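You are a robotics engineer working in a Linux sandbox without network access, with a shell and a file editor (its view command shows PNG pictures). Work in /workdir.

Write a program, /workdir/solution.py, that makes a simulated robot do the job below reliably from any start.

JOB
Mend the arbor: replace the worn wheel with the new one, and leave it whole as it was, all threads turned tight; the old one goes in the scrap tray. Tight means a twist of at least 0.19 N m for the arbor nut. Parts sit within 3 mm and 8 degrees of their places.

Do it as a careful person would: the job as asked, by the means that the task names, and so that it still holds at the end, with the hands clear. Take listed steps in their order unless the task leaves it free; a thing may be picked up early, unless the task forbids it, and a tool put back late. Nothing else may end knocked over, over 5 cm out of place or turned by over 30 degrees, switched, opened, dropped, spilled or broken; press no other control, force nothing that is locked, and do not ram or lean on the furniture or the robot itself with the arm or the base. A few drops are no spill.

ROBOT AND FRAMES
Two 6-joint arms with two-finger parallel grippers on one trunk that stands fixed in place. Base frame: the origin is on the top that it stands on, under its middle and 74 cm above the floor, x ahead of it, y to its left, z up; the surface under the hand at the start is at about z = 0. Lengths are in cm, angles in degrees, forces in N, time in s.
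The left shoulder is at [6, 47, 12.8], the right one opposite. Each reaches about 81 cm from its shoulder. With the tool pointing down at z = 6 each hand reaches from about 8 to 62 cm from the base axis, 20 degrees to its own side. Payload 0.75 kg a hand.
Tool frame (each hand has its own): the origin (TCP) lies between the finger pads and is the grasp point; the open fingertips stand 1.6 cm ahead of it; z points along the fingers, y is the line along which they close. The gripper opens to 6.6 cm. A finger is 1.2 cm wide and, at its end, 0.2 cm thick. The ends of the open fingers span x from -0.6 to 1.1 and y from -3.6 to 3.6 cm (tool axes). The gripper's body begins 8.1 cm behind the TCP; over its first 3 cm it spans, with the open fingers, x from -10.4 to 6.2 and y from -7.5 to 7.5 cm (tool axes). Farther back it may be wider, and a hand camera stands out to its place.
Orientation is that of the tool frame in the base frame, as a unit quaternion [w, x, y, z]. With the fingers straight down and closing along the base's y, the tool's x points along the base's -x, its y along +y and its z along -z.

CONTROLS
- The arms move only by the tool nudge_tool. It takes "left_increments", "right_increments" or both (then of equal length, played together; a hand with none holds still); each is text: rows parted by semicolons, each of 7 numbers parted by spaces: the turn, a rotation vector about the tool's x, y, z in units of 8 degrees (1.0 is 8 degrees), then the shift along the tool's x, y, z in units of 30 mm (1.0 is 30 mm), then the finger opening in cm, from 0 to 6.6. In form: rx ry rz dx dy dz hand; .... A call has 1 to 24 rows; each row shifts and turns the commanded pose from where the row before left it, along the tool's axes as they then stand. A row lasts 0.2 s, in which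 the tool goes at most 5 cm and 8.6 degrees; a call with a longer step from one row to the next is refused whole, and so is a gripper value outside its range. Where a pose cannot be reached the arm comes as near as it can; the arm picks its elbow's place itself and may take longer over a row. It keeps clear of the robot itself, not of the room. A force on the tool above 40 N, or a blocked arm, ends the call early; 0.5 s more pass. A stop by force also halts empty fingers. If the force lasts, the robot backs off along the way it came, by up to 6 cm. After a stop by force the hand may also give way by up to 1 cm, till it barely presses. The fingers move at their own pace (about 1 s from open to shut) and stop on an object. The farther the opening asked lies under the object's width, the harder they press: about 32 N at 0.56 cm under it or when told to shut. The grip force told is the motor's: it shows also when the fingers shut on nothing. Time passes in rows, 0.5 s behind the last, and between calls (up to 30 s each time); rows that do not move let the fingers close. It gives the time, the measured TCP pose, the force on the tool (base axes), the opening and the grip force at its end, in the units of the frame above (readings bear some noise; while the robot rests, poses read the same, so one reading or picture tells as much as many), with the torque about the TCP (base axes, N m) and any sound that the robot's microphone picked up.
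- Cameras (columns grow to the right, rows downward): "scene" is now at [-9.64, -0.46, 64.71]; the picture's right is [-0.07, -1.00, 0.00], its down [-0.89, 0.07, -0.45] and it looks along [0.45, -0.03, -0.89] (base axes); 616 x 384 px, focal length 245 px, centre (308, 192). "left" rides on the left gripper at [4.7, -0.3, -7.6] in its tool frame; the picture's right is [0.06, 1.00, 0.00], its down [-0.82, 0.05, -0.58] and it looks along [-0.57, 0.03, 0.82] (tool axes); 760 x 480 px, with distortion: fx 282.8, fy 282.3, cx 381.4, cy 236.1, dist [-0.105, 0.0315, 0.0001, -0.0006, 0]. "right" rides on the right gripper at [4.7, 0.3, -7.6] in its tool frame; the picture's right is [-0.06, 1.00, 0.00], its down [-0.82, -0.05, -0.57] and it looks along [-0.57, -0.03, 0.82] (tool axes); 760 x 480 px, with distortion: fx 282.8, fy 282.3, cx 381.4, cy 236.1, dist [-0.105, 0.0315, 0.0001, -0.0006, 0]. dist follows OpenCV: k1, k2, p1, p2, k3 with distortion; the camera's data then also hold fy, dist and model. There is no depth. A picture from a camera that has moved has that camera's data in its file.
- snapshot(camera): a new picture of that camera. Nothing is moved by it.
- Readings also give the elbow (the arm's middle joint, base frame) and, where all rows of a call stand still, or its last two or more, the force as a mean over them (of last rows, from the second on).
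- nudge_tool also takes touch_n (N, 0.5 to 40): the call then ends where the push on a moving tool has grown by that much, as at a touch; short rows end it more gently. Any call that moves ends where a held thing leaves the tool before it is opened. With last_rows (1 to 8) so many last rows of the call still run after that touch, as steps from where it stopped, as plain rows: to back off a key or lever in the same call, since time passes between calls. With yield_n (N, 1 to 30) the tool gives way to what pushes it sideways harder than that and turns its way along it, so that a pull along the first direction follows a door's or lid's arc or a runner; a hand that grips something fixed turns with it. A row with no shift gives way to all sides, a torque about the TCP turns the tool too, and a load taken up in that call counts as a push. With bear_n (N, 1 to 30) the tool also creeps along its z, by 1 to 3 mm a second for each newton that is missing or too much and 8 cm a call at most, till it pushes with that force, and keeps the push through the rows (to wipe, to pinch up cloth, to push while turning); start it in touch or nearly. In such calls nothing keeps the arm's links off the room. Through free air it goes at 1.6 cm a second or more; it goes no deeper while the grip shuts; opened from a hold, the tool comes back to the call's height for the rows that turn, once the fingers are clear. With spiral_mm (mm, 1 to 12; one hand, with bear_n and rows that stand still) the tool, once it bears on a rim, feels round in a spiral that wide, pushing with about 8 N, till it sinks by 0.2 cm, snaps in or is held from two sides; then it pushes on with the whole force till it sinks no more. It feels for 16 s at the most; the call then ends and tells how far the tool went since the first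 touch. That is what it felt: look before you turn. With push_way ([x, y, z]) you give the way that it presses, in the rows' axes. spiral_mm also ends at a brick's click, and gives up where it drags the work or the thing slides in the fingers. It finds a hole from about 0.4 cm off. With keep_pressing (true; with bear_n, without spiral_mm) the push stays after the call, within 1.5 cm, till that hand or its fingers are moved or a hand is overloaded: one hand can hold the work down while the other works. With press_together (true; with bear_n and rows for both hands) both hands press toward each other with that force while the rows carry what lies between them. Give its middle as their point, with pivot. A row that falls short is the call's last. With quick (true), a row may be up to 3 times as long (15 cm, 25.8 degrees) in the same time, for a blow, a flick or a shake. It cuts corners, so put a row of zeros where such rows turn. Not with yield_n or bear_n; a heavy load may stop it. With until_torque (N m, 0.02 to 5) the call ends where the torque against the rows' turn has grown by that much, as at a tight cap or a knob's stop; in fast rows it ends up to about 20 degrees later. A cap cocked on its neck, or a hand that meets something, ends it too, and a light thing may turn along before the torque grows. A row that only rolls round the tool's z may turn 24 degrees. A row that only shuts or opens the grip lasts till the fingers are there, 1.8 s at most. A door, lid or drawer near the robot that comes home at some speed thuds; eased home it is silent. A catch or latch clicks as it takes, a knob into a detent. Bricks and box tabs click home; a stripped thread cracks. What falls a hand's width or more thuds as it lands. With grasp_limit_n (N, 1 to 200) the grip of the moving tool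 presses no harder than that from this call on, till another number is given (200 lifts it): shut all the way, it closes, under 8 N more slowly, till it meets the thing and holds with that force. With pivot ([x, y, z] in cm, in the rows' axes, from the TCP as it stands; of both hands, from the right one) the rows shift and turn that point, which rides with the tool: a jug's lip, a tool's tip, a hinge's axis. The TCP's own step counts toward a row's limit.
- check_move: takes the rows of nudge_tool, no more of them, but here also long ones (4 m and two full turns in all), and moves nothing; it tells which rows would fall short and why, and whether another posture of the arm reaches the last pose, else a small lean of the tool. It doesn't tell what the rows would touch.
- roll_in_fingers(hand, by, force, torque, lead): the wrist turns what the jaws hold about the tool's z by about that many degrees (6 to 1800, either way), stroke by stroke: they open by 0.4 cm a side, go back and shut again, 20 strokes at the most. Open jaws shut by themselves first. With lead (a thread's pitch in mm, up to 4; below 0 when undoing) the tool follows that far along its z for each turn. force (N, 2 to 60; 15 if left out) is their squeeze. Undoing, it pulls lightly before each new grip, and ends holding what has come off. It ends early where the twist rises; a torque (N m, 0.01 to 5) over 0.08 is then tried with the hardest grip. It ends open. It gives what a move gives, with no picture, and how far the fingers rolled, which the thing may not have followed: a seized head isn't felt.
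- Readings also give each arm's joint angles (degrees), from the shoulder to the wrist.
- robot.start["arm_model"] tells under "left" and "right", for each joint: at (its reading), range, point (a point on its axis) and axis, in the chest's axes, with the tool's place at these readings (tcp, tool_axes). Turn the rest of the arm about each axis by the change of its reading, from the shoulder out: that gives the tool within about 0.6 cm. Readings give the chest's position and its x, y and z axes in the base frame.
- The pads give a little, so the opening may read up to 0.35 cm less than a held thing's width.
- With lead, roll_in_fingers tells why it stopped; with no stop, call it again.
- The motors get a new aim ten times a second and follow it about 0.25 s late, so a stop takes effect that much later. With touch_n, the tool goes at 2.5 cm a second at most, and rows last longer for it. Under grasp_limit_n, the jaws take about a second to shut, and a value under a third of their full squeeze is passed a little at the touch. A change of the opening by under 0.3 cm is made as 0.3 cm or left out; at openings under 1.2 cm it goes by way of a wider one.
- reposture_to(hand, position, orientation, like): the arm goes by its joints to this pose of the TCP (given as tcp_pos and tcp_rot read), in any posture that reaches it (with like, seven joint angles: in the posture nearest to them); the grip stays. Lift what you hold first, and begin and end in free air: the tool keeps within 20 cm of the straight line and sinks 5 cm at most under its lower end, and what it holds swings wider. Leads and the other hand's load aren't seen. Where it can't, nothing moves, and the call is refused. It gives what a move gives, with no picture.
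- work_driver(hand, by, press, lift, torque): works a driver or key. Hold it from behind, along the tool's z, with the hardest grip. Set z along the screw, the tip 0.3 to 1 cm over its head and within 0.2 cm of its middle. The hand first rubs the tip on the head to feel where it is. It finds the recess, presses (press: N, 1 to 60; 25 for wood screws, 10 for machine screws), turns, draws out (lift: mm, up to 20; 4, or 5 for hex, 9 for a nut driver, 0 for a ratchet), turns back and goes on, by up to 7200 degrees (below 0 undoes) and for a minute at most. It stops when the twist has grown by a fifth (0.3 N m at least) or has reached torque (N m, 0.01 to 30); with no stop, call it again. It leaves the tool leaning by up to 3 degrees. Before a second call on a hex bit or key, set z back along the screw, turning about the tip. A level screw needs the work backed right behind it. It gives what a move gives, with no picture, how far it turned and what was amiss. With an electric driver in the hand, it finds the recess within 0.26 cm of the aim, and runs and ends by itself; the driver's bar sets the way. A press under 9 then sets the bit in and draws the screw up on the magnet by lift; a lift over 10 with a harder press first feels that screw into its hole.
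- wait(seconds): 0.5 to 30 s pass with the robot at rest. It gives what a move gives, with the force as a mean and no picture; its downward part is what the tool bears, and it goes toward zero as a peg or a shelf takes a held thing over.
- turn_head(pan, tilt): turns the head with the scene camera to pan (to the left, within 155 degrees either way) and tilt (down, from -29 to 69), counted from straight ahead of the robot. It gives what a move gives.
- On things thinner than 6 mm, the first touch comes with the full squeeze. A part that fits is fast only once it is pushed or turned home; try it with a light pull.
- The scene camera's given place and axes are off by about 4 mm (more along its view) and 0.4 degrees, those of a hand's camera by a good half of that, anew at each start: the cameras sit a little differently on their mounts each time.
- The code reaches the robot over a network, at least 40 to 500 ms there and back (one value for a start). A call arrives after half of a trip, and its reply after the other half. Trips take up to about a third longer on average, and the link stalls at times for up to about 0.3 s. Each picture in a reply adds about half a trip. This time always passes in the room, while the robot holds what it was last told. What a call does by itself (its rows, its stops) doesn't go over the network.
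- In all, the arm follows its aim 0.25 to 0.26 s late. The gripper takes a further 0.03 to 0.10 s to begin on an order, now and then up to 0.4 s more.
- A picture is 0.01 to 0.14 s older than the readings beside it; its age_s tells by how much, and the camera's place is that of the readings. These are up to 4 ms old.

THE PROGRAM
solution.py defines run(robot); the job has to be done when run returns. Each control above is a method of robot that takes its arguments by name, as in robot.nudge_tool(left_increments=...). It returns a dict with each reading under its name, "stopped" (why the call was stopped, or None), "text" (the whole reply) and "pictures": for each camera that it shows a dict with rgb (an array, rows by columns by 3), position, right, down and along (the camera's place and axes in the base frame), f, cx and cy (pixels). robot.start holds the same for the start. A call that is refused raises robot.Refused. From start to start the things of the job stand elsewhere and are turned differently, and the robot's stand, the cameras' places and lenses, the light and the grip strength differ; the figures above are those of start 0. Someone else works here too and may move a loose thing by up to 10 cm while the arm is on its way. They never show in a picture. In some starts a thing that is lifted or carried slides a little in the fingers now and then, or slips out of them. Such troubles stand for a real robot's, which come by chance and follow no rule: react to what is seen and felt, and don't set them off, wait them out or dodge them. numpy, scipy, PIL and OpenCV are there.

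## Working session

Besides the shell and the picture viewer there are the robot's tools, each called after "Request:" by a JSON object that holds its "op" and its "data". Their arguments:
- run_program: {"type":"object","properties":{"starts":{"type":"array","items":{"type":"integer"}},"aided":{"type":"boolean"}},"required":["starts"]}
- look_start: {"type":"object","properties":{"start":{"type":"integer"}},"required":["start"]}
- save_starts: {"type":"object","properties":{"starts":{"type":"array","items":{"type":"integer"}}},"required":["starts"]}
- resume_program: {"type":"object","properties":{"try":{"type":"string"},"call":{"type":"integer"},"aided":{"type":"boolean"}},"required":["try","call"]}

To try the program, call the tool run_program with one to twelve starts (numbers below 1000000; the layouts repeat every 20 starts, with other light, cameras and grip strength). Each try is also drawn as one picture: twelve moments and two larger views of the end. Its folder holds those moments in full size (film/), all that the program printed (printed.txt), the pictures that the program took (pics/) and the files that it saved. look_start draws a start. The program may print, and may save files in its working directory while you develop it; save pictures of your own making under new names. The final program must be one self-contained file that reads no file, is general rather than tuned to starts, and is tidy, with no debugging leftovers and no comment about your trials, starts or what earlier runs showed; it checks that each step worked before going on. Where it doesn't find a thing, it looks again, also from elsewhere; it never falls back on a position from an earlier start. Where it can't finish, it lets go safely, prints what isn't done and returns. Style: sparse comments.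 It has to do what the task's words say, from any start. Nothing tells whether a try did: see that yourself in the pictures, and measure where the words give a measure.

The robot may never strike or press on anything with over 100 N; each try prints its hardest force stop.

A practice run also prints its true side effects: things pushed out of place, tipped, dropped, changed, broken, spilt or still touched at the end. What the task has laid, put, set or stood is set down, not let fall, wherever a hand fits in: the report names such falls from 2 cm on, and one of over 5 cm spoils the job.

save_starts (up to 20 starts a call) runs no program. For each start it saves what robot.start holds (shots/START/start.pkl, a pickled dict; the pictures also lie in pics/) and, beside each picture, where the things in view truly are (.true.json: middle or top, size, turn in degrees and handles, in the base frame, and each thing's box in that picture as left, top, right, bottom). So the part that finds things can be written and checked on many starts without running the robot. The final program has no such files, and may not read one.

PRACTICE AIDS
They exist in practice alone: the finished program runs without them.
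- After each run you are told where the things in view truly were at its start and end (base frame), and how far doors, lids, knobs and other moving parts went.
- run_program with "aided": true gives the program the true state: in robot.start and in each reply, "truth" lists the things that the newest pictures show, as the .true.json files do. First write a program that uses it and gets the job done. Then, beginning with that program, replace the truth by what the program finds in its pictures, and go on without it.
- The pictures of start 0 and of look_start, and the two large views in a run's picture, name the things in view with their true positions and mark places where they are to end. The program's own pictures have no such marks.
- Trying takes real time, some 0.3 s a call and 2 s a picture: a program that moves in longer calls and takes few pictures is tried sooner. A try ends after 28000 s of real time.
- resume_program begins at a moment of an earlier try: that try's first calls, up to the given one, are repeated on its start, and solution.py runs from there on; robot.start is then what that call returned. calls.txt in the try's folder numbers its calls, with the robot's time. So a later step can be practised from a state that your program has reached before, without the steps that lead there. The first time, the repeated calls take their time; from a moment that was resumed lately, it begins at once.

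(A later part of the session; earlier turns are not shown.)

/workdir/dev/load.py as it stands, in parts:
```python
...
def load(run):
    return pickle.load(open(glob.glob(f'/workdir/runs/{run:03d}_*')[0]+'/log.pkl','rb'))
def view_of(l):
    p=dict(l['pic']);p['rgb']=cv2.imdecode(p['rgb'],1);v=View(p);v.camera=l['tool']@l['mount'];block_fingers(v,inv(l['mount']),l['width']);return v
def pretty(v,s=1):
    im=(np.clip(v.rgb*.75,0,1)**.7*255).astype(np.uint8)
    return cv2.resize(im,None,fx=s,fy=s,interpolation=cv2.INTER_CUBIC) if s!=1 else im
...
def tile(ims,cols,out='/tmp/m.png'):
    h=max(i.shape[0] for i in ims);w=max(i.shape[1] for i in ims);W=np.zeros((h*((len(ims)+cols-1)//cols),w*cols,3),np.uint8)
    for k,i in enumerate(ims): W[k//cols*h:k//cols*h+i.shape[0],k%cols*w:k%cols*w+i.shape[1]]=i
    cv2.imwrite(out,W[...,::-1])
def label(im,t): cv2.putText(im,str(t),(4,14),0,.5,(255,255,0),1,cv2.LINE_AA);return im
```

Request:
{"op": "run_program", "data": {"starts": [0], "aided": true}}

```text
start 0: the program ran to its end; ended at 27 s after 37 calls; force stops 0; side effects: ws guard is still touched; picture: runs/006_start0/film.png
truly, at the start (base frame, cm): new wheel middle [9.7, 16.3, 0.8], turned 22.0 degrees; blue wheel middle [22.0, 10.0, 8.5], turned -90.0 degrees; arbor flange middle [22.0, 10.0, 9.6], turned -90.0 degrees; arbor nut middle [22.0, 10.0, 10.9], turned -90.0 degrees; thread cap middle [22.0, 10.0, 12.7], turned -90.0 degrees; worn wheel middle [22.0, 10.0, 5.2], turned -90.0 degrees; scrap tray top [22.0, -10.0, 0.4], turned -90.0 degrees; scrap tray middle [22.0, -10.0, 1.4], turned -90.0 degrees; leaflet middle [54.9, 2.7, 13.3], turned -80.0 degrees
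truly, at the end (base frame, cm): arbor flange middle [22.0, 10.0, 3.9], turned -90.0 degrees; new wheel middle [9.7, 16.3, 0.8], turned 22.0 degrees; wheel spacer middle [22.0, 10.0, 6.9], turned -90.0 degrees; blue wheel middle [22.0, 10.0, 8.5], turned -90.0 degrees; arbor flange middle [22.0, 10.0, 9.6], turned -90.0 degrees; arbor nut middle [22.0, 10.0, 10.9], turned -90.0 degrees; thread cap middle [21.7, 10.1, 13.8], turned -91.0 degrees; worn wheel middle [22.0, 10.0, 5.2], turned -90.0 degrees; scrap tray top [22.0, -10.0, 0.4], turned -90.0 degrees; scrap tray middle [22.0, -10.0, 1.4], turned -90.0 degrees; leaflet middle [54.9, 2.7, 13.3], turned -80.0 degrees
mount 0.9416666666666667
  loc 0.92 218 [-0.34  0.46  0.21] [-2.2   4.74  2.85]
  loc 0.89 144 [0.23 0.13 0.16] [-0.54 -0.    0.19]
  loc 0.92 173 [-0.12 -0.02 -0.13] [ 0.44 -0.28  0.09]
  loc 0.90 204 [ 0.02 -0.05  0.1 ] [ 0.06  0.11 -0.12]
[22.60000038 10.39999962  0.        ]
  loc 0.89 170 [ 0.05 -0.02  0.02] [ 0.02 -0.07  0.09]
 t16 p [22.59 10.35 15.41] z [-0.2  0.1] yaw -0 F [ 3.  -7.2  0. ] T [-0.15, -0.09, -0.03] w 3.4 g 0.1 stop: None | 
 t17 p [22.61 10.38 13.79] z [ 0.1 -0.1] yaw -0 F [ 1.9 -1.   2.9] T [0.15, 0.09, 0.09] w 3.4 g 0.1 stop: None | 
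 t17 p [22.61 10.38 13.79] z [ 0.1 -0.1] yaw -0 F [ 1.9 -1.   2.9] T [0.15, 0.09, 0.09] w 3.4 g 0.1 stop: None | 
  loc 0.89 156 [0.04 0.   0.  ] [-0.06 -0.15  0.04]
grip t19 p [22.7  10.4  13.68] z [ 0.5 -0.2] yaw -0 F [ 0.9 -0.8  4.4] T [0.19, 0.02, 0.06] w 1.89 g 25.7 stop: None | 
   >> 
pull t20 p [22.71 10.4  13.68] z [ 0.5 -0.1] yaw -0 F [0.8 0.3 0.8] T [-0.26, 0.06, 0.02] w 1.89 g 24.5 stop: None | 
   >> 
   truth [('thread cap', [22.0, 10.0, 12.7], -90.0, 0)]
pull t21 p [22.71 10.4  13.68] z [ 0.5 -0.1] yaw -0 F [ 1.7 -1.3 -7.3] T [-0.28, -0.01, -0.04] w 1.89 g 25.3 stop: None | 
   >> 
   truth [('thread cap', [22.0, 10.0, 12.7], -90.0, 0)]
pull t22 p [22.72 10.4  13.68] z [0.5 0.1] yaw -0 F [  2.3  -1.1 -14.1] T [-0.34, -0.12, 0.01] w 1.89 g 25.0 stop: None | 
   >> 
   truth [('thread cap', [22.0, 10.0, 12.7], -90.0, 0)]
pull t23 p [22.73 10.39 13.68] z [0.3 0.4] yaw -0 F [  0.6  -0.5 -17.7] T [-0.29, -0.18, 0.01] w 1.91 g 25.2 stop: None | 
   >> 
   truth [('thread cap', [22.0, 10.0, 12.7], -90.0, 0)]
pull t24 p [22.7  10.43 14.06] z [0.3 0.7] yaw -0 F [ 1.7 -5.2 -6.9] T [-0.28, -0.05, -0.01] w 1.89 g 25.3 stop: None | 
   >> heard: pop
   truth [('thread cap', [22.0, 10.1, 13.0], -91.0, 0)]
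pull t25 p [22.69 10.44 14.31] z [0.2 1. ] yaw -0 F [ 3.  -3.9 -5.3] T [-0.26, -0.1, -0.01] w 1.89 g 25.0 stop: None | 
   >> 
   truth [('thread cap', [22.0, 10.1, 13.3], -91.0, 0)]
pull t26 p [22.64 10.49 14.59] z [0.1 1.2] yaw -0 F [ 1.9 -2.3 -3.5] T [-0.17, -0.07, -0.02] w 1.89 g 24.7 stop: None | 
   >> 
   truth [('thread cap', [21.9, 10.2, 13.6], -91.0, 1)]
pull t27 p [22.41 10.47 14.85] z [-0.1  1.4] yaw -1 F [ 0.5 -1.1 -3.8] T [-0.15, -0.12, -0.04] w 1.89 g 24.8 stop: None | 
   >> 
   truth [('thread cap', [21.7, 10.1, 13.8], -91.0, 1)]
```

```bash
cd /workdir; ls; wc -l dev/*.py; cat dev/core.py
```

```text
dev
pics
runs
shots
solution.py
start0
   46 dev/base.py
   18 dev/cam.py
  458 dev/core.py
   25 dev/dbg.py
   31 dev/e1.py
   34 dev/e2.py
   29 dev/find.py
   21 dev/fing.py
   16 dev/load.py
   18 dev/mont.py
   13 dev/plot.py
   65 dev/t1.py
   43 dev/t2.py
   35 dev/t3.py
   19 dev/t4.py
   29 dev/t5.py
   18 dev/t6.py
    8 dev/t7.py
   70 dev/t8.py
   70 dev/t8b.py
   53 dev/vis0.py
   10 dev/x.py
 1129 total
import numpy as np
import cv2
from scipy.optimize import least_squares
from scipy.spatial.transform import Rotation

UP = np.array([0.0, 0.0, 1.0])
DOWN = np.diag([-1.0, 1.0, -1.0])
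OPEN = 6.6
TIP = 1.6
FINGER_EDGES = (((-0.223, 0.026, 1.25), (-1.377, 0.343, -1.95), 24, (-1, 0, 0)),
                ((0.953, 0.295, 1.25), (1.588, 1.755, -2.0), 24, (1, 0, 0)),
                ((0.15, 0, TIP), (0.8, 0, TIP), 12, (0, 0, 1)))

PLATE = (5.51, 6.51, 1.45)
BOLTS = [(4.355 * a, 5.355 * b) for a in (-1, 1) for b in (-1, 1)]


class Trouble(Exception):
    pass


# ---------------------------------------------------------------- geometry

def unit(v):
    return v / (np.linalg.norm(v, axis=-1, keepdims=True) + 1e-12)


def turn(vec):
    return cv2.Rodrigues(np.asarray(vec, float))[0]


def turn_of(R):
    return Rotation.from_matrix(R).as_rotvec()


def yawed(degrees):
    return turn(np.radians(degrees) * UP)


def pose(R, p):
    T = np.eye(4)
    T[:3, :3], T[:3, 3] = R, p
    return T


def shift(x, y, z):
    return pose(np.eye(3), (x, y, z))


def inv(T):
    return pose(T[:3, :3].T, -T[:3, :3].T @ T[:3, 3])


def apply(T, P):
    return np.asarray(P, float) @ T[:3, :3].T + T[:3, 3]


def twist(x, centre):
    R = turn(x[3:6])
    return pose(R, centre - R @ centre + x[:3])


def gap(A, B):
    """Shift and rotation vector that lead from pose B to pose A."""
    return np.r_[A[:3, 3] - B[:3, 3], turn_of(A[:3, :3] @ B[:3, :3].T)]


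def between(A, B, t):
    d = gap(B, A) * t
    return pose(turn(d[3:]) @ A[:3, :3], A[:3, 3] + d[:3])


def square_up(M):
    u, _, v = np.linalg.svd(np.asarray(M, float))
    return u @ v


# ---------------------------------------------------------------- pictures

def sample(image, uv):
    flat = uv.reshape(len(uv), -1, 2).astype(np.float32)
    out = cv2.remap(image, flat[..., 0], flat[..., 1], cv2.INTER_LINEAR, borderMode=cv2.BORDER_REPLICATE)
    return out.reshape(uv.shape[:-1] + image.shape[2:])


class View:
    """A white-balanced picture with its lens and its camera's pose."""

    def __init__(self, pic):
        rgb = np.asarray(pic['rgb'], np.float32)
        self.size = np.array(rgb.shape[1::-1])
        self.f = np.array([pic['f'], pic.get('fy', pic['f'])])
        self.c = np.array([pic['cx'], pic['cy']])
        self.dist = np.array(pic.get('dist', np.zeros(5)), float)
        self.given = pose(square_up(np.array([pic['right'], pic['down'], pic['along']]).T), pic['position'])
        self.camera = self.given
        px = cv2.blur(rgb, (5, 5))[:len(rgb) * 2 // 3:4, ::4].reshape(-1, 3)
        px = px[px.min(1) >= np.percentile(px.min(1), 55)]
        self.rgb = rgb / np.maximum(np.median(px, 0), 1)
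        self.blocked = np.zeros(rgb.shape[:2], np.uint8)
        self.maps = {}

    def project(self, Q):
        z = np.maximum(Q[..., 2], 1e-2)
        x, y = np.clip(Q[..., 0] / z, -4, 4), np.clip(Q[..., 1] / z, -4, 4)
        k1, k2, p1, p2, k3 = self.dist
        r2 = x * x + y * y
        k = 1 + r2 * (k1 + r2 * (k2 + r2 * k3))
        return self.c + self.f * np.stack([x * k + 2 * p1 * x * y + p2 * (r2 + 2 * x * x),
                                           y * k + 2 * p2 * x * y + p1 * (r2 + 2 * y * y)], -1)

    def pixel(self, P):
        return self.project(apply(inv(self.camera), P))

    def free(self, uv):
        inside = ((uv > 3) & (uv < self.size - 4)).all(-1)
        at = np.clip(np.rint(uv), 0, self.size - 1).astype(int)
        return inside & (self.blocked[at[..., 1], at[..., 0]] == 0)

    def block(self, Q, margin):
        """Marks what a convex thing, given in the camera's axes, hides."""
        hull = cv2.convexHull(np.int32(self.project(Q)))
        cv2.fillConvexPoly(self.blocked, hull, 1)
        cv2.polylines(self.blocked, [hull], True, 1, 2 * margin)

    def colour(self, name):
        """Per pixel, from 0 to 1, how much it has that colour."""
        if name not in self.maps:
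            soft = cv2.GaussianBlur(self.rgb, (0, 0), 0.9)
            total = soft.sum(2)
            r, g, b = np.moveaxis(soft, 2, 0) / (total + 0.1)
            value = {
                'green': lambda: (g - np.maximum(r, b)) / 0.05,
                'bolt': lambda: 1 - (g - np.maximum(r, b)) / 0.05,
                'blue': lambda: np.minimum((b - r - 0.05) / 0.1, (b - g - 0.01) / 0.05),
                'yellow': lambda: np.minimum(r - b - 0.08, (g - b - 0.06) * 2) / 0.15,
                'red': lambda: (r - g - 0.04) / 0.1,
                'dark': lambda: 1.25 - total / 2.2,
            }[name]()
            self.maps[name] = np.clip(value, 0, 1).astype(np.float32)
        return self.maps[name]


class Drum:
    """An upright cylinder of a model. Without a colour it only hides others."""

    def __init__(self, colour, radius, low, high, at=(0, 0)):
        self.colour, self.radius, self.low, self.high = colour, radius, low, high
        self.at = np.array([at[0], at[1], 0.0])

    def raised(self, z):
        return Drum(self.colour, self.radius, self.low + z, self.high + z, self.at)

    def corners(self):
        a = np.linspace(0, 2 * np.pi, 24, endpoint=False)
        ring = self.at + self.radius * np.c_[np.cos(a), np.sin(a), 0 * a]
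        return np.vstack([ring + self.low * UP, ring + self.high * UP])

    def outline(self, eye):
        """Points of the outline seen from eye, with tangents and outward directions."""
        a = np.linspace(0, 2 * np.pi, int(np.clip(self.radius * 26, 12, 60)), endpoint=False)
        out, along = np.c_[np.cos(a), np.sin(a), 0 * a], np.c_[-np.sin(a), np.cos(a), 0 * a]
        e = (eye - self.at) * [1, 1, 0]
        facing = out @ e > self.radius
        pieces = []
        for z, sign in ((self.high, 1), (self.low, -1)):
            m = facing != (sign * (eye[2] - z) > 0)
            pieces.append((self.at + self.radius * out[m] + z * UP, along[m], out[m] + sign * 0.3 * UP))
        n = int((self.high - self.low) * np.linalg.norm(e) / np.linalg.norm(eye - self.high * UP) / 0.2)
        if n and np.linalg.norm(e) > 1.05 * self.radius:
            z = self.low + (np.arange(n) + 0.5) / n * (self.high - self.low)
            for sign in (-1, 1):
                side = turn(sign * np.arccos(self.radius / np.linalg.norm(e)) * UP) @ unit(e)
                pieces.append((self.at + self.radius * side + z[:, None] * UP, np.tile(UP, (n, 1)), np.tile(side, (n, 1))))
        return [np.vstack(c) for c in zip(*pieces)]

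    def hides(self, P, eye):
        d = P - eye
        dz = np.where(abs(d[:, 2]) < 1e-6, 1e-6, d[:, 2])
        lo, hi = np.clip(np.sort([(self.low - eye[2]) / dz, (self.high - eye[2]) / dz], 0), 0, 0.99)
        e = (self.at - eye)[:2]
        t = np.clip(d[:, :2] @ e / ((d[:, :2] ** 2).sum(1) + 1e-9), lo, hi)
        return (hi > lo) & (np.linalg.norm(t[:, None] * d[:, :2] - e, axis=1) < self.radius + 0.12)


class Slab:
    """A box that stands on the origin of a model."""

    def __init__(self, colour, half_x, half_y, height):
        self.colour, self.half, self.height = colour, (half_x, half_y), height

    def outline(self, eye):
        pieces = []
        for axis in (0, 1):
            along = np.eye(3)[1 - axis]
            s = np.arange(0.8 - self.half[1 - axis], self.half[1 - axis] - 0.7, 0.35)
            for out in (np.eye(3)[axis], -np.eye(3)[axis]):
                z = 0 if eye @ out > self.half[axis] else self.height
                pieces.append((self.half[axis] * out + s[:, None] * along + z * UP,
                               np.tile(along, (len(s), 1)), np.tile(out, (len(s), 1))))
        return [np.vstack(c) for c in zip(*pieces)]

    def hides(self, P, eye):
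        return np.zeros(len(P), bool)


def contour(view, T, model):
    """The model's visible outline: colours, points, pixels and outward normals. T leads from model to camera."""
    eye = inv(T)[:3, 3]
    pieces = []
    for solid in model:
        if solid.colour:
            P, along, out = solid.outline(eye)
            seen = np.ones(len(P), bool)
            for other in model:
                if other is not solid:
                    seen &= ~other.hides(P, eye)
            pieces.append((np.full(seen.sum(), solid.colour, object), P[seen], along[seen], out[seen]))
    names, P, along, out = [np.concatenate(c) for c in zip(*pieces)]
    uv = view.project(apply(T, P))
    normal = unit(view.project(apply(T, P + 0.01 * along)) - uv)[:, ::-1] * [1, -1]
    normal *= np.sign(((view.project(apply(T, P + 0.01 * out)) - uv) * normal).sum(1))[:, None]
    seen = view.free(uv) & (apply(T, P)[:, 2] > 1)
    return names[seen], P[seen], uv[seen], normal[seen]


def find_edges(view, names, uv, normal, reach):
    """How far along each normal the edge lies; NaN where there is none."""
    s = np.arange(-reach - 1, reach + 1.01, 0.25)
    grid = (uv[:, None, None] + s[:, None, None] * normal[:, None, None]
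            + np.linspace(-1.5, 1.5, 4)[:, None] * (normal[:, ::-1] * [1, -1])[:, None, None])
    profile = sample(view.rgb, grid).mean(2)
    score = np.linalg.norm(profile[:, :-8] - profile[:, 8:], axis=2) / 0.05
    s = s[4:-4]
    if reach > 2.5:
        for name in set(names) - {'steel'}:
            profile = sample(view.colour(name), grid[names == name]).mean(2)
            score[names == name] = (profile[:, :-8] - profile[:, 8:]) / 0.08
        score = score * np.exp(-0.35 * (s / reach) ** 2)
    best = score.argmax(1)
    return np.where((score.max(1) > 1) & (best > 0) & (best < len(s) - 1), s[best], np.nan)


def fit_model(view, T, model, centre, spread, reaches, edges=contour):
    """Moves the model, by about spread (cm, degrees) around centre, onto the picture's edges.

    Gives the new transform, the share of the outline that lies on an edge, and the number of such points."""
    spread = np.r_[spread[:3], np.radians(spread[3:])]
    x, start, hits = np.zeros(6), T, np.zeros(0, bool)
    for reach in reaches:
        names, P, uv, normal = edges(view, T, model)
        if len(P) < 8:
            return start, 0.0, 0
        d = find_edges(view, names, uv, normal, reach)
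        ok = np.isfinite(d)
        aim = uv[ok] + d[ok, None] * normal[ok]

        def miss(y):
            return ((view.project(apply(start @ twist(y, centre), P[ok])) - aim) * normal[ok]).sum(1)

        scale = max(0.6, reach / 4)
        for _ in range(4):
            r = miss(x)
            J = np.array([miss(x + e) - r for e in 1e-4 * np.eye(6)]).T / 1e-4
            w = 0.25 / (1 + (r / scale) ** 2) / scale ** 2
            x = x - np.linalg.solve(J.T @ (w[:, None] * J) + np.diag(spread ** -2), J.T @ (w * r) + x / spread ** 2)
        T = start @ twist(x, centre)
        hits = np.zeros(len(P), bool)
        hits[ok] = abs(miss(x)) < 1.0
    return T, hits.mean(), hits.sum()


def best_shift(view, T, model, reach, edges=contour):
    """The shift in the picture that best lays the model's outline on its colours."""
    names, _, uv, normal = edges(view, T, model)
    steps = np.arange(-reach, reach + 1, 2.0)
    shifts = np.stack(np.meshgrid(steps, steps), -1).reshape(-1, 1, 2)
    score = np.zeros(len(shifts))
    for name in set(names) - {'bolt', 'steel'}:
        m = names == name
        for depth in (2.5, 6):
            score += (sample(view.colour(name), uv[m] - depth * normal[m] + shifts)
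                      - sample(view.colour(name), uv[m] + depth * normal[m] + shifts)).sum(1)
    return shifts[score.argmax(), 0]


def finger_edges(view, T, opening):
    """The fingers' outline, in the form that contour gives. T leads from tool to camera."""
    P, along, out = [], [], []
    for side in (-1, 1):
        for a, b, n, o in FINGER_EDGES:
            a, b = (np.array([a, b]) + [0, opening / 2, 0]) * [1, side, 1]
            P.append(np.linspace(a, b, n))
            along.append(np.tile(b - a, (n, 1)))
            out.append(np.tile(o, (n, 1)))
    P, along, out = np.vstack(P), np.vstack(along), np.vstack(out)
    uv = view.project(apply(T, P))
    normal = unit(view.project(apply(T, P + 0.01 * along)) - uv)[:, ::-1] * [1, -1]
    normal *= np.sign(((view.project(apply(T, P + 0.01 * out)) - uv) * normal).sum(1))[:, None]
    return np.full(len(P), 'dark', object), P, uv, normal


def block_fingers(view, T, opening):
    for side in (-1, 1):
        face = [(-0.1, 0, TIP), (0.9, 0, TIP), (0.9, 0.2, TIP), (-2.6, 0.6, -5.5), (2.2, 3.2, -5.5), (1.6, 9, -5.5), (-2, 9, -5.5)]
        view.block(apply(T, (np.array(face) + [0, opening / 2, 0]) * [1, side, 1]), 4)


# ---------------------------------------------------------------- an arm

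class Hand:
    """One arm. Poses are the tool's true ones: the readings, corrected by what its camera has shown."""

    PLAY = np.radians([0.18, 0.55, 0.42, 0.25, 0.25, 0.2])

    def __init__(self, robot, side):
        self.robot, self.side = robot, side
        start = robot.start
        model = start['arm_model'][side]
        chest = pose(square_up(np.array(start['chest axes']).T), start['chest position'])
        self.joints = [i for i, a in enumerate(model['axis']) if np.any(a)]
        self.points = apply(chest, model['point'])[self.joints]
        self.axes = unit(np.array(model['axis'], float)[self.joints]) @ chest[:3, :3].T
        self.home_q = np.radians(model['at'])[self.joints]
        self.range = np.radians(model['range'])[self.joints]
        self.home = chest @ pose(square_up(np.array(model['tool_axes']).T), model['tcp'])
        self.slack = np.zeros(6)
        self.take(start)
        self.opening = min(self.width, OPEN)
        self.given_mount = inv(self.chain(self.q)[0]) @ View(start['pictures'][side]).given
        self.mount = self.given_mount
        self.errors = np.zeros(11)
        self.local = np.eye(4)
        self.sightings = []

    def chain(self, q):
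        T, columns = np.eye(4), []
        for angle, point, axis in zip(q - self.home_q, self.points, self.axes):
            columns.append((apply(T, point), T[:3, :3] @ axis))
            T = T @ twist(np.r_[0, 0, 0, axis * angle], point)
        T = T @ self.home
        points, axes = map(np.array, zip(*columns))
        return T, np.vstack([np.cross(axes, T[:3, 3] - points).T, axes.T])

    def modelled(self, q, errors):
        """Errors: the joints' offsets, a shift of the base, and the sag of shoulder and elbow with the reach."""
        reach = (np.linalg.norm((self.chain(q)[0][:3, 3] - self.points[0])[:2]) - 40) / 20
        T, J = self.chain(q + errors[:6] + reach * np.r_[0, errors[9:], 0, 0, 0])
        return shift(*errors[6:9]) @ T, J

    def true_at(self, q):
        T, J = self.modelled(q, self.errors)
        return self.local @ T, J

    @staticmethod
    def solve(forward, T, q):
        weight = np.array([1, 1, 1, 20, 20, 20])
        for _ in range(30):
            now, J = forward(q)
            miss, J = gap(T, now) * weight, J * weight[:, None]
            if abs(miss).max() < 0.003:
                return q, True
            step = np.linalg.solve(J.T @ J + 0.05 * np.eye(6), J.T @ miss)
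            q = q + step / max(1, abs(step).max() / 0.3)
        return q, False

    def reaches(self, T):
        q, ok = self.solve(self.true_at, T, self.q)
        return ok and (q > self.range[:, 0] + [0.1, 0.1, 0.3, 0.1, 0.1, 0.1]).all() and (q < self.range[:, 1] - 0.1).all()

    def take(self, reply):
        self.reply = reply
        w, x, y, z = reply[self.side + '_tcp_rot']
        read = pose(Rotation.from_quat([x, y, z, w]).as_matrix(), reply[self.side + '_tcp_pos'])
        self.q = self.solve(self.chain, read, np.radians(reply[self.side + '_joint angles'])[self.joints])[0]
        self.width = reply[self.side + '_width']
        self.force = np.array(reply[self.side + '_contact_force'])

    @property
    def tool(self):
        return self.true_at(self.q)[0]

    def look(self):
        view = View(self.robot.snapshot(camera=self.side)['pictures'][self.side])
        view.camera = self.tool @ self.mount
        block_fingers(view, inv(self.mount), self.width)
        return view

    def find_mount(self, view):
        """Where the camera really sits, from the open fingers in its picture."""
        T = inv(self.given_mount)
        du, dv = best_shift(view, T, self.width, 16, finger_edges)
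        T = shift(du * 10 / view.f[0], dv * 10 / view.f[1], 0) @ T
        T, share, _ = fit_model(view, T, self.width, self.given_mount[:3, 3], [0.6, 0.6, 0.6, 0.1, 0.1, 0.1],
                                (14, 10, 7, 5, 3, 2, 2), finger_edges)
        if share > 0.6:
            self.mount = inv(T)
        return share

    def sighted(self, camera, learn):
        """Takes in the camera's true pose as a picture has shown it."""
        if learn:
            self.sightings.append((self.q, camera))
            spread = np.r_[np.radians([3, 3, 3, 5, 5, 4]), 0.5, 0.5, 0.4, np.radians([0.5, 0.5])]
            noise = np.r_[[0.05] * 3, np.radians([0.15] * 3)]
            self.errors = spread * least_squares(lambda x: np.r_[np.concatenate(
                [gap(c @ inv(self.mount), self.modelled(q, x * spread)[0]) / noise for q, c in self.sightings]), x],
                self.errors / spread, max_nfev=6).x
        self.local = camera @ inv(self.mount) @ inv(self.modelled(self.q, self.errors)[0])

    def send(self, rows, **options):
        text = '; '.join(' '.join('%.4f' % v for v in row) for row in rows)
        self.take(self.robot.nudge_tool(**{self.side + '_increments': text}, **options))
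        return self.reply['stopped']

    def follow(self, poses, **options):
        """One row for each pose. Every joint is led ahead by its play, so that friction doesn't hold it back."""
        for first in range(0, len(poses), 24):
            q, slack, rows = self.q, self.slack, []
            before = self.chain(q + slack)[0]
            for T in poses[first:first + 24]:
                after, ok = self.solve(self.true_at, T, q)
                if not ok:
                    raise Trouble('a place is out of reach')
                way = after - q
                slack = np.where(way > 0, np.minimum(slack + 12 * way, np.maximum(slack * 0, self.PLAY)),
                                 np.maximum(slack + 12 * way, -self.PLAY))
                q = after
                aim = self.chain(q + slack)[0]
                step = inv(before) @ aim
                rows.append(np.r_[np.degrees(turn_of(step[:3, :3])) / 8, step[:3, 3] / 3, self.opening])
                before = aim
            stopped = self.send(rows, **options)
            self.slack = np.zeros(6) if stopped else np.clip(q + slack - self.q, -self.PLAY, self.PLAY)
            if stopped:
                return stopped
        return None

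    def move(self, *targets, step=2.5, **options):
        poses, at = [], self.tool
        for T in targets:
            d = gap(T, at)
            n = int(max(np.linalg.norm(d[:3]) / step, np.degrees(np.linalg.norm(d[3:])) / 6.5)) + 1
            poses += [between(at, T, (i + 1) / n) for i in range(n)]
            at = T
        return self.follow(poses, **options)

    def settle(self, T, within=0.06, tries=6):
        for _ in range(tries):
            d = gap(T, self.tool)
            if np.linalg.norm(d[:2]) < within and abs(d[2]) < 2 * within and np.linalg.norm(d[3:5]) < 0.08 * within:
                return True
            self.move(T)
        return False

    def grip(self, opening, **options):
        self.opening = opening
        return self.send([[0, 0, 0, 0, 0, 0, opening]], **options)
```

```bash
cd /workdir; cat dev/find.py dev/dbg.py dev/e2.py dev/x.py dev/load.py dev/build.sh
```

```text
# ---------------------------------------------------------------- finding things

GRID = 0.2


def top_view(view, image, z, middle, half):
    """The image as it would lie on the level z, with the places of its cells and where it was seen."""
    g = np.arange(-half, half + 1e-6, GRID)
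    P = np.stack(np.meshgrid(g + middle[0], g + middle[1], [z], indexing='ij'), -1)[:, :, 0]
    uv = view.pixel(P)
    seen = view.free(uv) & (apply(inv(view.camera), P)[..., 2] > 1)
    return sample(image, uv) * seen, P, seen


def find_box(view, colour, sides, z):
    """The pose of a box of that colour and size on the table, its shorter side along x."""
    image, P, _ = top_view(view, view.colour(colour), z, (25, 0), 45)
    mask = cv2.morphologyEx(np.uint8(image > 0.5), cv2.MORPH_OPEN, np.ones((3, 3)))
    best = None
    for outline in cv2.findContours(mask, cv2.RETR_EXTERNAL, cv2.CHAIN_APPROX_NONE)[0]:
        corners = cv2.boxPoints(cv2.minAreaRect(outline))[:, ::-1] * GRID + P[0, 0, :2]
        short, long = sorted([corners[1] - corners[0], corners[2] - corners[1]], key=np.linalg.norm)
        miss = abs(np.linalg.norm(short) - sides[0]) + abs(np.linalg.norm(long) - sides[1])
        if miss < 4 and (best is None or miss < best[0]):
            yaw = (np.degrees(np.arctan2(short[1], short[0])) + 90) % 180 - 90
            best = miss, pose(yawed(yaw), [*corners.mean(0), 0])
import pickle, os
LOG=[]
_look=Hand.look
def _dbg_look(self):
    r=self.robot.snapshot(camera=self.side)
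    class R:
        def snapshot(s,camera): return r
    robot,self.robot=self.robot,R()
    try: v=_look(self)
    finally: self.robot=robot
    pic=dict(r['pictures'][self.side]); pic['rgb']=cv2.imencode('.png',pic['rgb'],[cv2.IMWRITE_PNG_COMPRESSION,1])[1]
    v.rec=dict(pic=pic,side=self.side,q=self.q.copy(),tool=self.tool,mount=self.mount,given_mount=self.given_mount,width=self.width,truth=r.get('truth'),tag=TAG[0],time=self.reply.get('time'))
    LOG.append(v.rec); self.truth=r.get('truth'); v.index=len(LOG)-1
    return v
Hand.look=_dbg_look
TAG=['']
def show(h,t=''):
    T=h.tool;l=h.reply
    print('%s t%.0f'%(t,l.get('time',0)),'p',np.round(T[:3,3],2),'z',np.round(np.degrees(T[:2,2]),1),'yaw %.0f'%np.degrees(np.arctan2(-T[0,1],T[1,1])),'F',h.force,'T',l[h.side+'_torque'],'w',h.width,'g',l[h.side+'_grip_force'],'stop:',l.get('stopped'),'|',l.get('sound',''))
def extra(h):
    keys=('time','left_','right_','chest','head','left joints','right joints')
    print('   >>',' / '.join(x for x in h.reply['text'].split('\n') if not x.startswith(keys)))
def truth(h,*names):
    print('   truth',[(t['name'],t['centre'],t['yaw'],t['tilt']) for t in (h.truth or []) if 'centre' in t and any(n in t['name'] for n in names)])
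def dump(): pickle.dump(LOG,open('log.pkl','wb'))

BASE=[Slab('green',*PLATE)]+[Drum('bolt',.47,1.45,1.7,b) for b in BOLTS]
FULL=BASE+[Drum(None,2.9,4.4,6),Drum('blue',2.9,7.8,9.1),Drum(None,2,9.1,10.1),Drum(None,1.9,10.7,11.7),Drum('yellow',1.02,11.9,13.25)]
def locate(h,A,model,rough=False,learn=False):
    v=h.look();T=inv(v.camera)@A
    if rough:
        du,dv=best_shift(v,T,model,60);T=pose(turn([-dv/v.f[1],du/v.f[0],0]),[0,0,0])@T
        T,sh,n=fit_model(v,T,model,np.array([0,0,6.]),[2,2,2,6,6,6],(16,14,10,7,5,4,3,2,2))
    else: T,sh,n=fit_model(v,T,model,np.array([0,0,6.]),[.5,.5,.5,2,2,2],(10,7,5,3,2,2))
    before=h.tool
    if sh>.5: h.sighted(A@inv(T),learn)
    v.rec['camera']=A@inv(T);v.rec['A']=A
    d=gap(h.tool,before);print('  loc %.2f %d'%(sh,n),np.round(d[:3],2),np.round(np.degrees(d[3:]),2))
    return v
def at(A,z,yaw=0,dx=0,dy=0): return pose(yawed(yaw)@DOWN,A[:3,3]+[dx,dy,z])
def save_state(name,A,*hands):
    pickle.dump((A,[{k:v for k,v in h.__dict__.items() if k not in('robot','reply')} for h in hands]),open('state_%s.pkl'%name,'wb'))
def load_state(path,robot):
    A,ds=pickle.load(open(path,'rb'));hs=[]
    for d in ds:
        h=Hand.__new__(Hand);h.__dict__.update(d);h.robot=robot;hs.append(h)
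    r=robot.wait(seconds=.5)
    for h in hs: h.take(r)
    return (A,*hs)
def setup(robot):
    A=find_box(View(robot.start['pictures']['scene']),'green',(11,13),1.0)
    R=Hand(robot,'right');L=Hand(robot,'left')
    R.move(pose(yawed(90)@DOWN,A[:3,3]+[0,-24,22]))
    R.move(pose(turn(np.radians([35,0,0]))@yawed(90)@DOWN,A[:3,3]+[0,-13,7.5]))
    L.move(at(A,21));print('mount',L.find_mount(L.look()))
    locate(L,A,FULL,True,True)
    for p in(at(A,18,0,3,9),at(A,18,0,-5,3),at(A,17)):
        L.move(p);locate(L,A,FULL,False,True)
    return A,L,R
def run(robot):
    A,L,R=setup(robot);print(A[:3,3])
    L.opening=3.4
    L.move(at(A,15.5));locate(L,A,FULL);L.settle(at(A,15.5));show(L)
    L.move(at(A,13.7),step=.5);show(L);L.settle(at(A,13.7));show(L);locate(L,A,FULL);R.look()
    L.grip(0,grasp_limit_n=25);show(L,'grip');extra(L);L.look();R.look()
    for i in range(8):
        L.send([[0,0,0,0,0,-.1,0]]*1);show(L,'pull');extra(L);R.look();truth(R,'cap')
    L.look()
    save_state('a',A,L,R);dump()
import sys,pickle,glob;sys.path.insert(0,'/workdir/dev')
exec(open('/workdir/dev/core.py').read());exec(open('/workdir/dev/find.py').read())
def load(run):
    return pickle.load(open(glob.glob(f'/workdir/runs/{run:03d}_*')[0]+'/log.pkl','rb'))
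def view_of(l):
    p=dict(l['pic']);p['rgb']=cv2.imdecode(p['rgb'],1);v=View(p);v.camera=l['tool']@l['mount'];block_fingers(v,inv(l['mount']),l['width']);return v
def pretty(v,s=1):
    im=(np.clip(v.rgb*.75,0,1)**.7*255).astype(np.uint8)
    return cv2.resize(im,None,fx=s,fy=s,interpolation=cv2.INTER_CUBIC) if s!=1 else im
def dots(im,uv,s=1,c=(255,0,0)):
    for a in uv: cv2.circle(im,tuple(int(x) for x in (a+.5)*s),1,c,-1)
def tile(ims,cols,out='/tmp/m.png'):
    h=max(i.shape[0] for i in ims);w=max(i.shape[1] for i in ims);W=np.zeros((h*((len(ims)+cols-1)//cols),w*cols,3),np.uint8)
    for k,i in enumerate(ims): W[k//cols*h:k//cols*h+i.shape[0],k%cols*w:k%cols*w+i.shape[1]]=i
    cv2.imwrite(out,W[...,::-1])
def label(im,t): cv2.putText(im,str(t),(4,14),0,.5,(255,255,0),1,cv2.LINE_AA);return im
cd /workdir; cat dev/core.py dev/find.py dev/dbg.py dev/e2.py dev/x.py > solution.py
```

```bash
cd /workdir; cat > /tmp/v.py <<'E'
exec(open('/workdir/dev/load.py').read())
L=load(6)
print([(i,l['side']) for i,l in enumerate(L)])
ims=[label(pretty(view_of(L[i])),i) for i in (6,7,8,9,len(L)-2,len(L)-1)]
tile(ims,2)
print(L[-1]['truth'])
E
python3 /tmp/v.py
```

```text
[(0, 'left'), (1, 'left'), (2, 'left'), (3, 'left'), (4, 'left'), (5, 'left'), (6, 'left'), (7, 'right'), (8, 'left'), (9, 'right'), (10, 'right'), (11, 'right'), (12, 'right'), (13, 'right'), (14, 'right'), (15, 'right'), (16, 'right'), (17, 'right'), (18, 'left')]
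[{'name': 'arbor flange', 'centre': [22.0, 10.0, 3.9], 'size': [4.0, 4.0, 1.0], 'yaw': -90.0, 'tilt': 0, 'foot_top_z': [3.4, 4.4]}, {'name': 'new wheel', 'centre': [9.7, 16.3, 0.8], 'size': [5.8, 5.8, 1.6], 'yaw': 22.0, 'tilt': 0, 'foot_top_z': [0.0, 1.6]}, {'name': 'wheel spacer', 'centre': [22.0, 10.0, 6.9], 'size': [3.6, 3.6, 1.8], 'yaw': -90.0, 'tilt': 0, 'foot_top_z': [6.0, 7.8]}, {'name': 'blue wheel', 'centre': [22.0, 10.0, 8.5], 'size': [5.8, 5.8, 1.3], 'yaw': -90.0, 'tilt': 0, 'foot_top_z': [7.8, 9.1]}, {'name': 'arbor flange', 'centre': [22.0, 10.0, 9.6], 'size': [4.0, 4.0, 1.0], 'yaw': -90.0, 'tilt': 0, 'foot_top_z': [9.1, 10.1]}, {'name': 'arbor nut', 'centre': [22.0, 10.0, 10.9], 'size': [3.8, 3.6, 1.5], 'yaw': -90.0, 'tilt': 0, 'foot_top_z': [10.2, 11.7]}, {'name': 'thread cap', 'centre': [21.7, 10.1, 13.8], 'size': [2.0, 2.0, 1.6], 'yaw': -91.0, 'tilt': 1, 'foot_top_z': [13.0, 14.6]}, {'name': 'worn wheel', 'centre': [22.0, 10.0, 5.2], 'size': [5.8, 5.8, 1.6], 'yaw': -90.0, 'tilt': 0, 'foot_top_z': [4.4, 6.0]}, {'name': 'scrap tray', 'top': [22.0, -10.0, 0.4], 'size': [12.8, 10.8], 'yaw': -90.0}, {'name': 'scrap tray', 'centre': [22.0, -10.0, 1.4], 'size': [14.0, 12.0, 2.8], 'yaw': -90.0, 'tilt': 0, 'foot_top_z': [0.0, 2.8]}, {'name': 'leaflet', 'centre': [54.9, 2.7, 13.3], 'size': [42.0, 19.3, 26.5], 'yaw': -80.0, 'tilt': 0, 'foot_top_z': [0.0, 26.5]}]
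```

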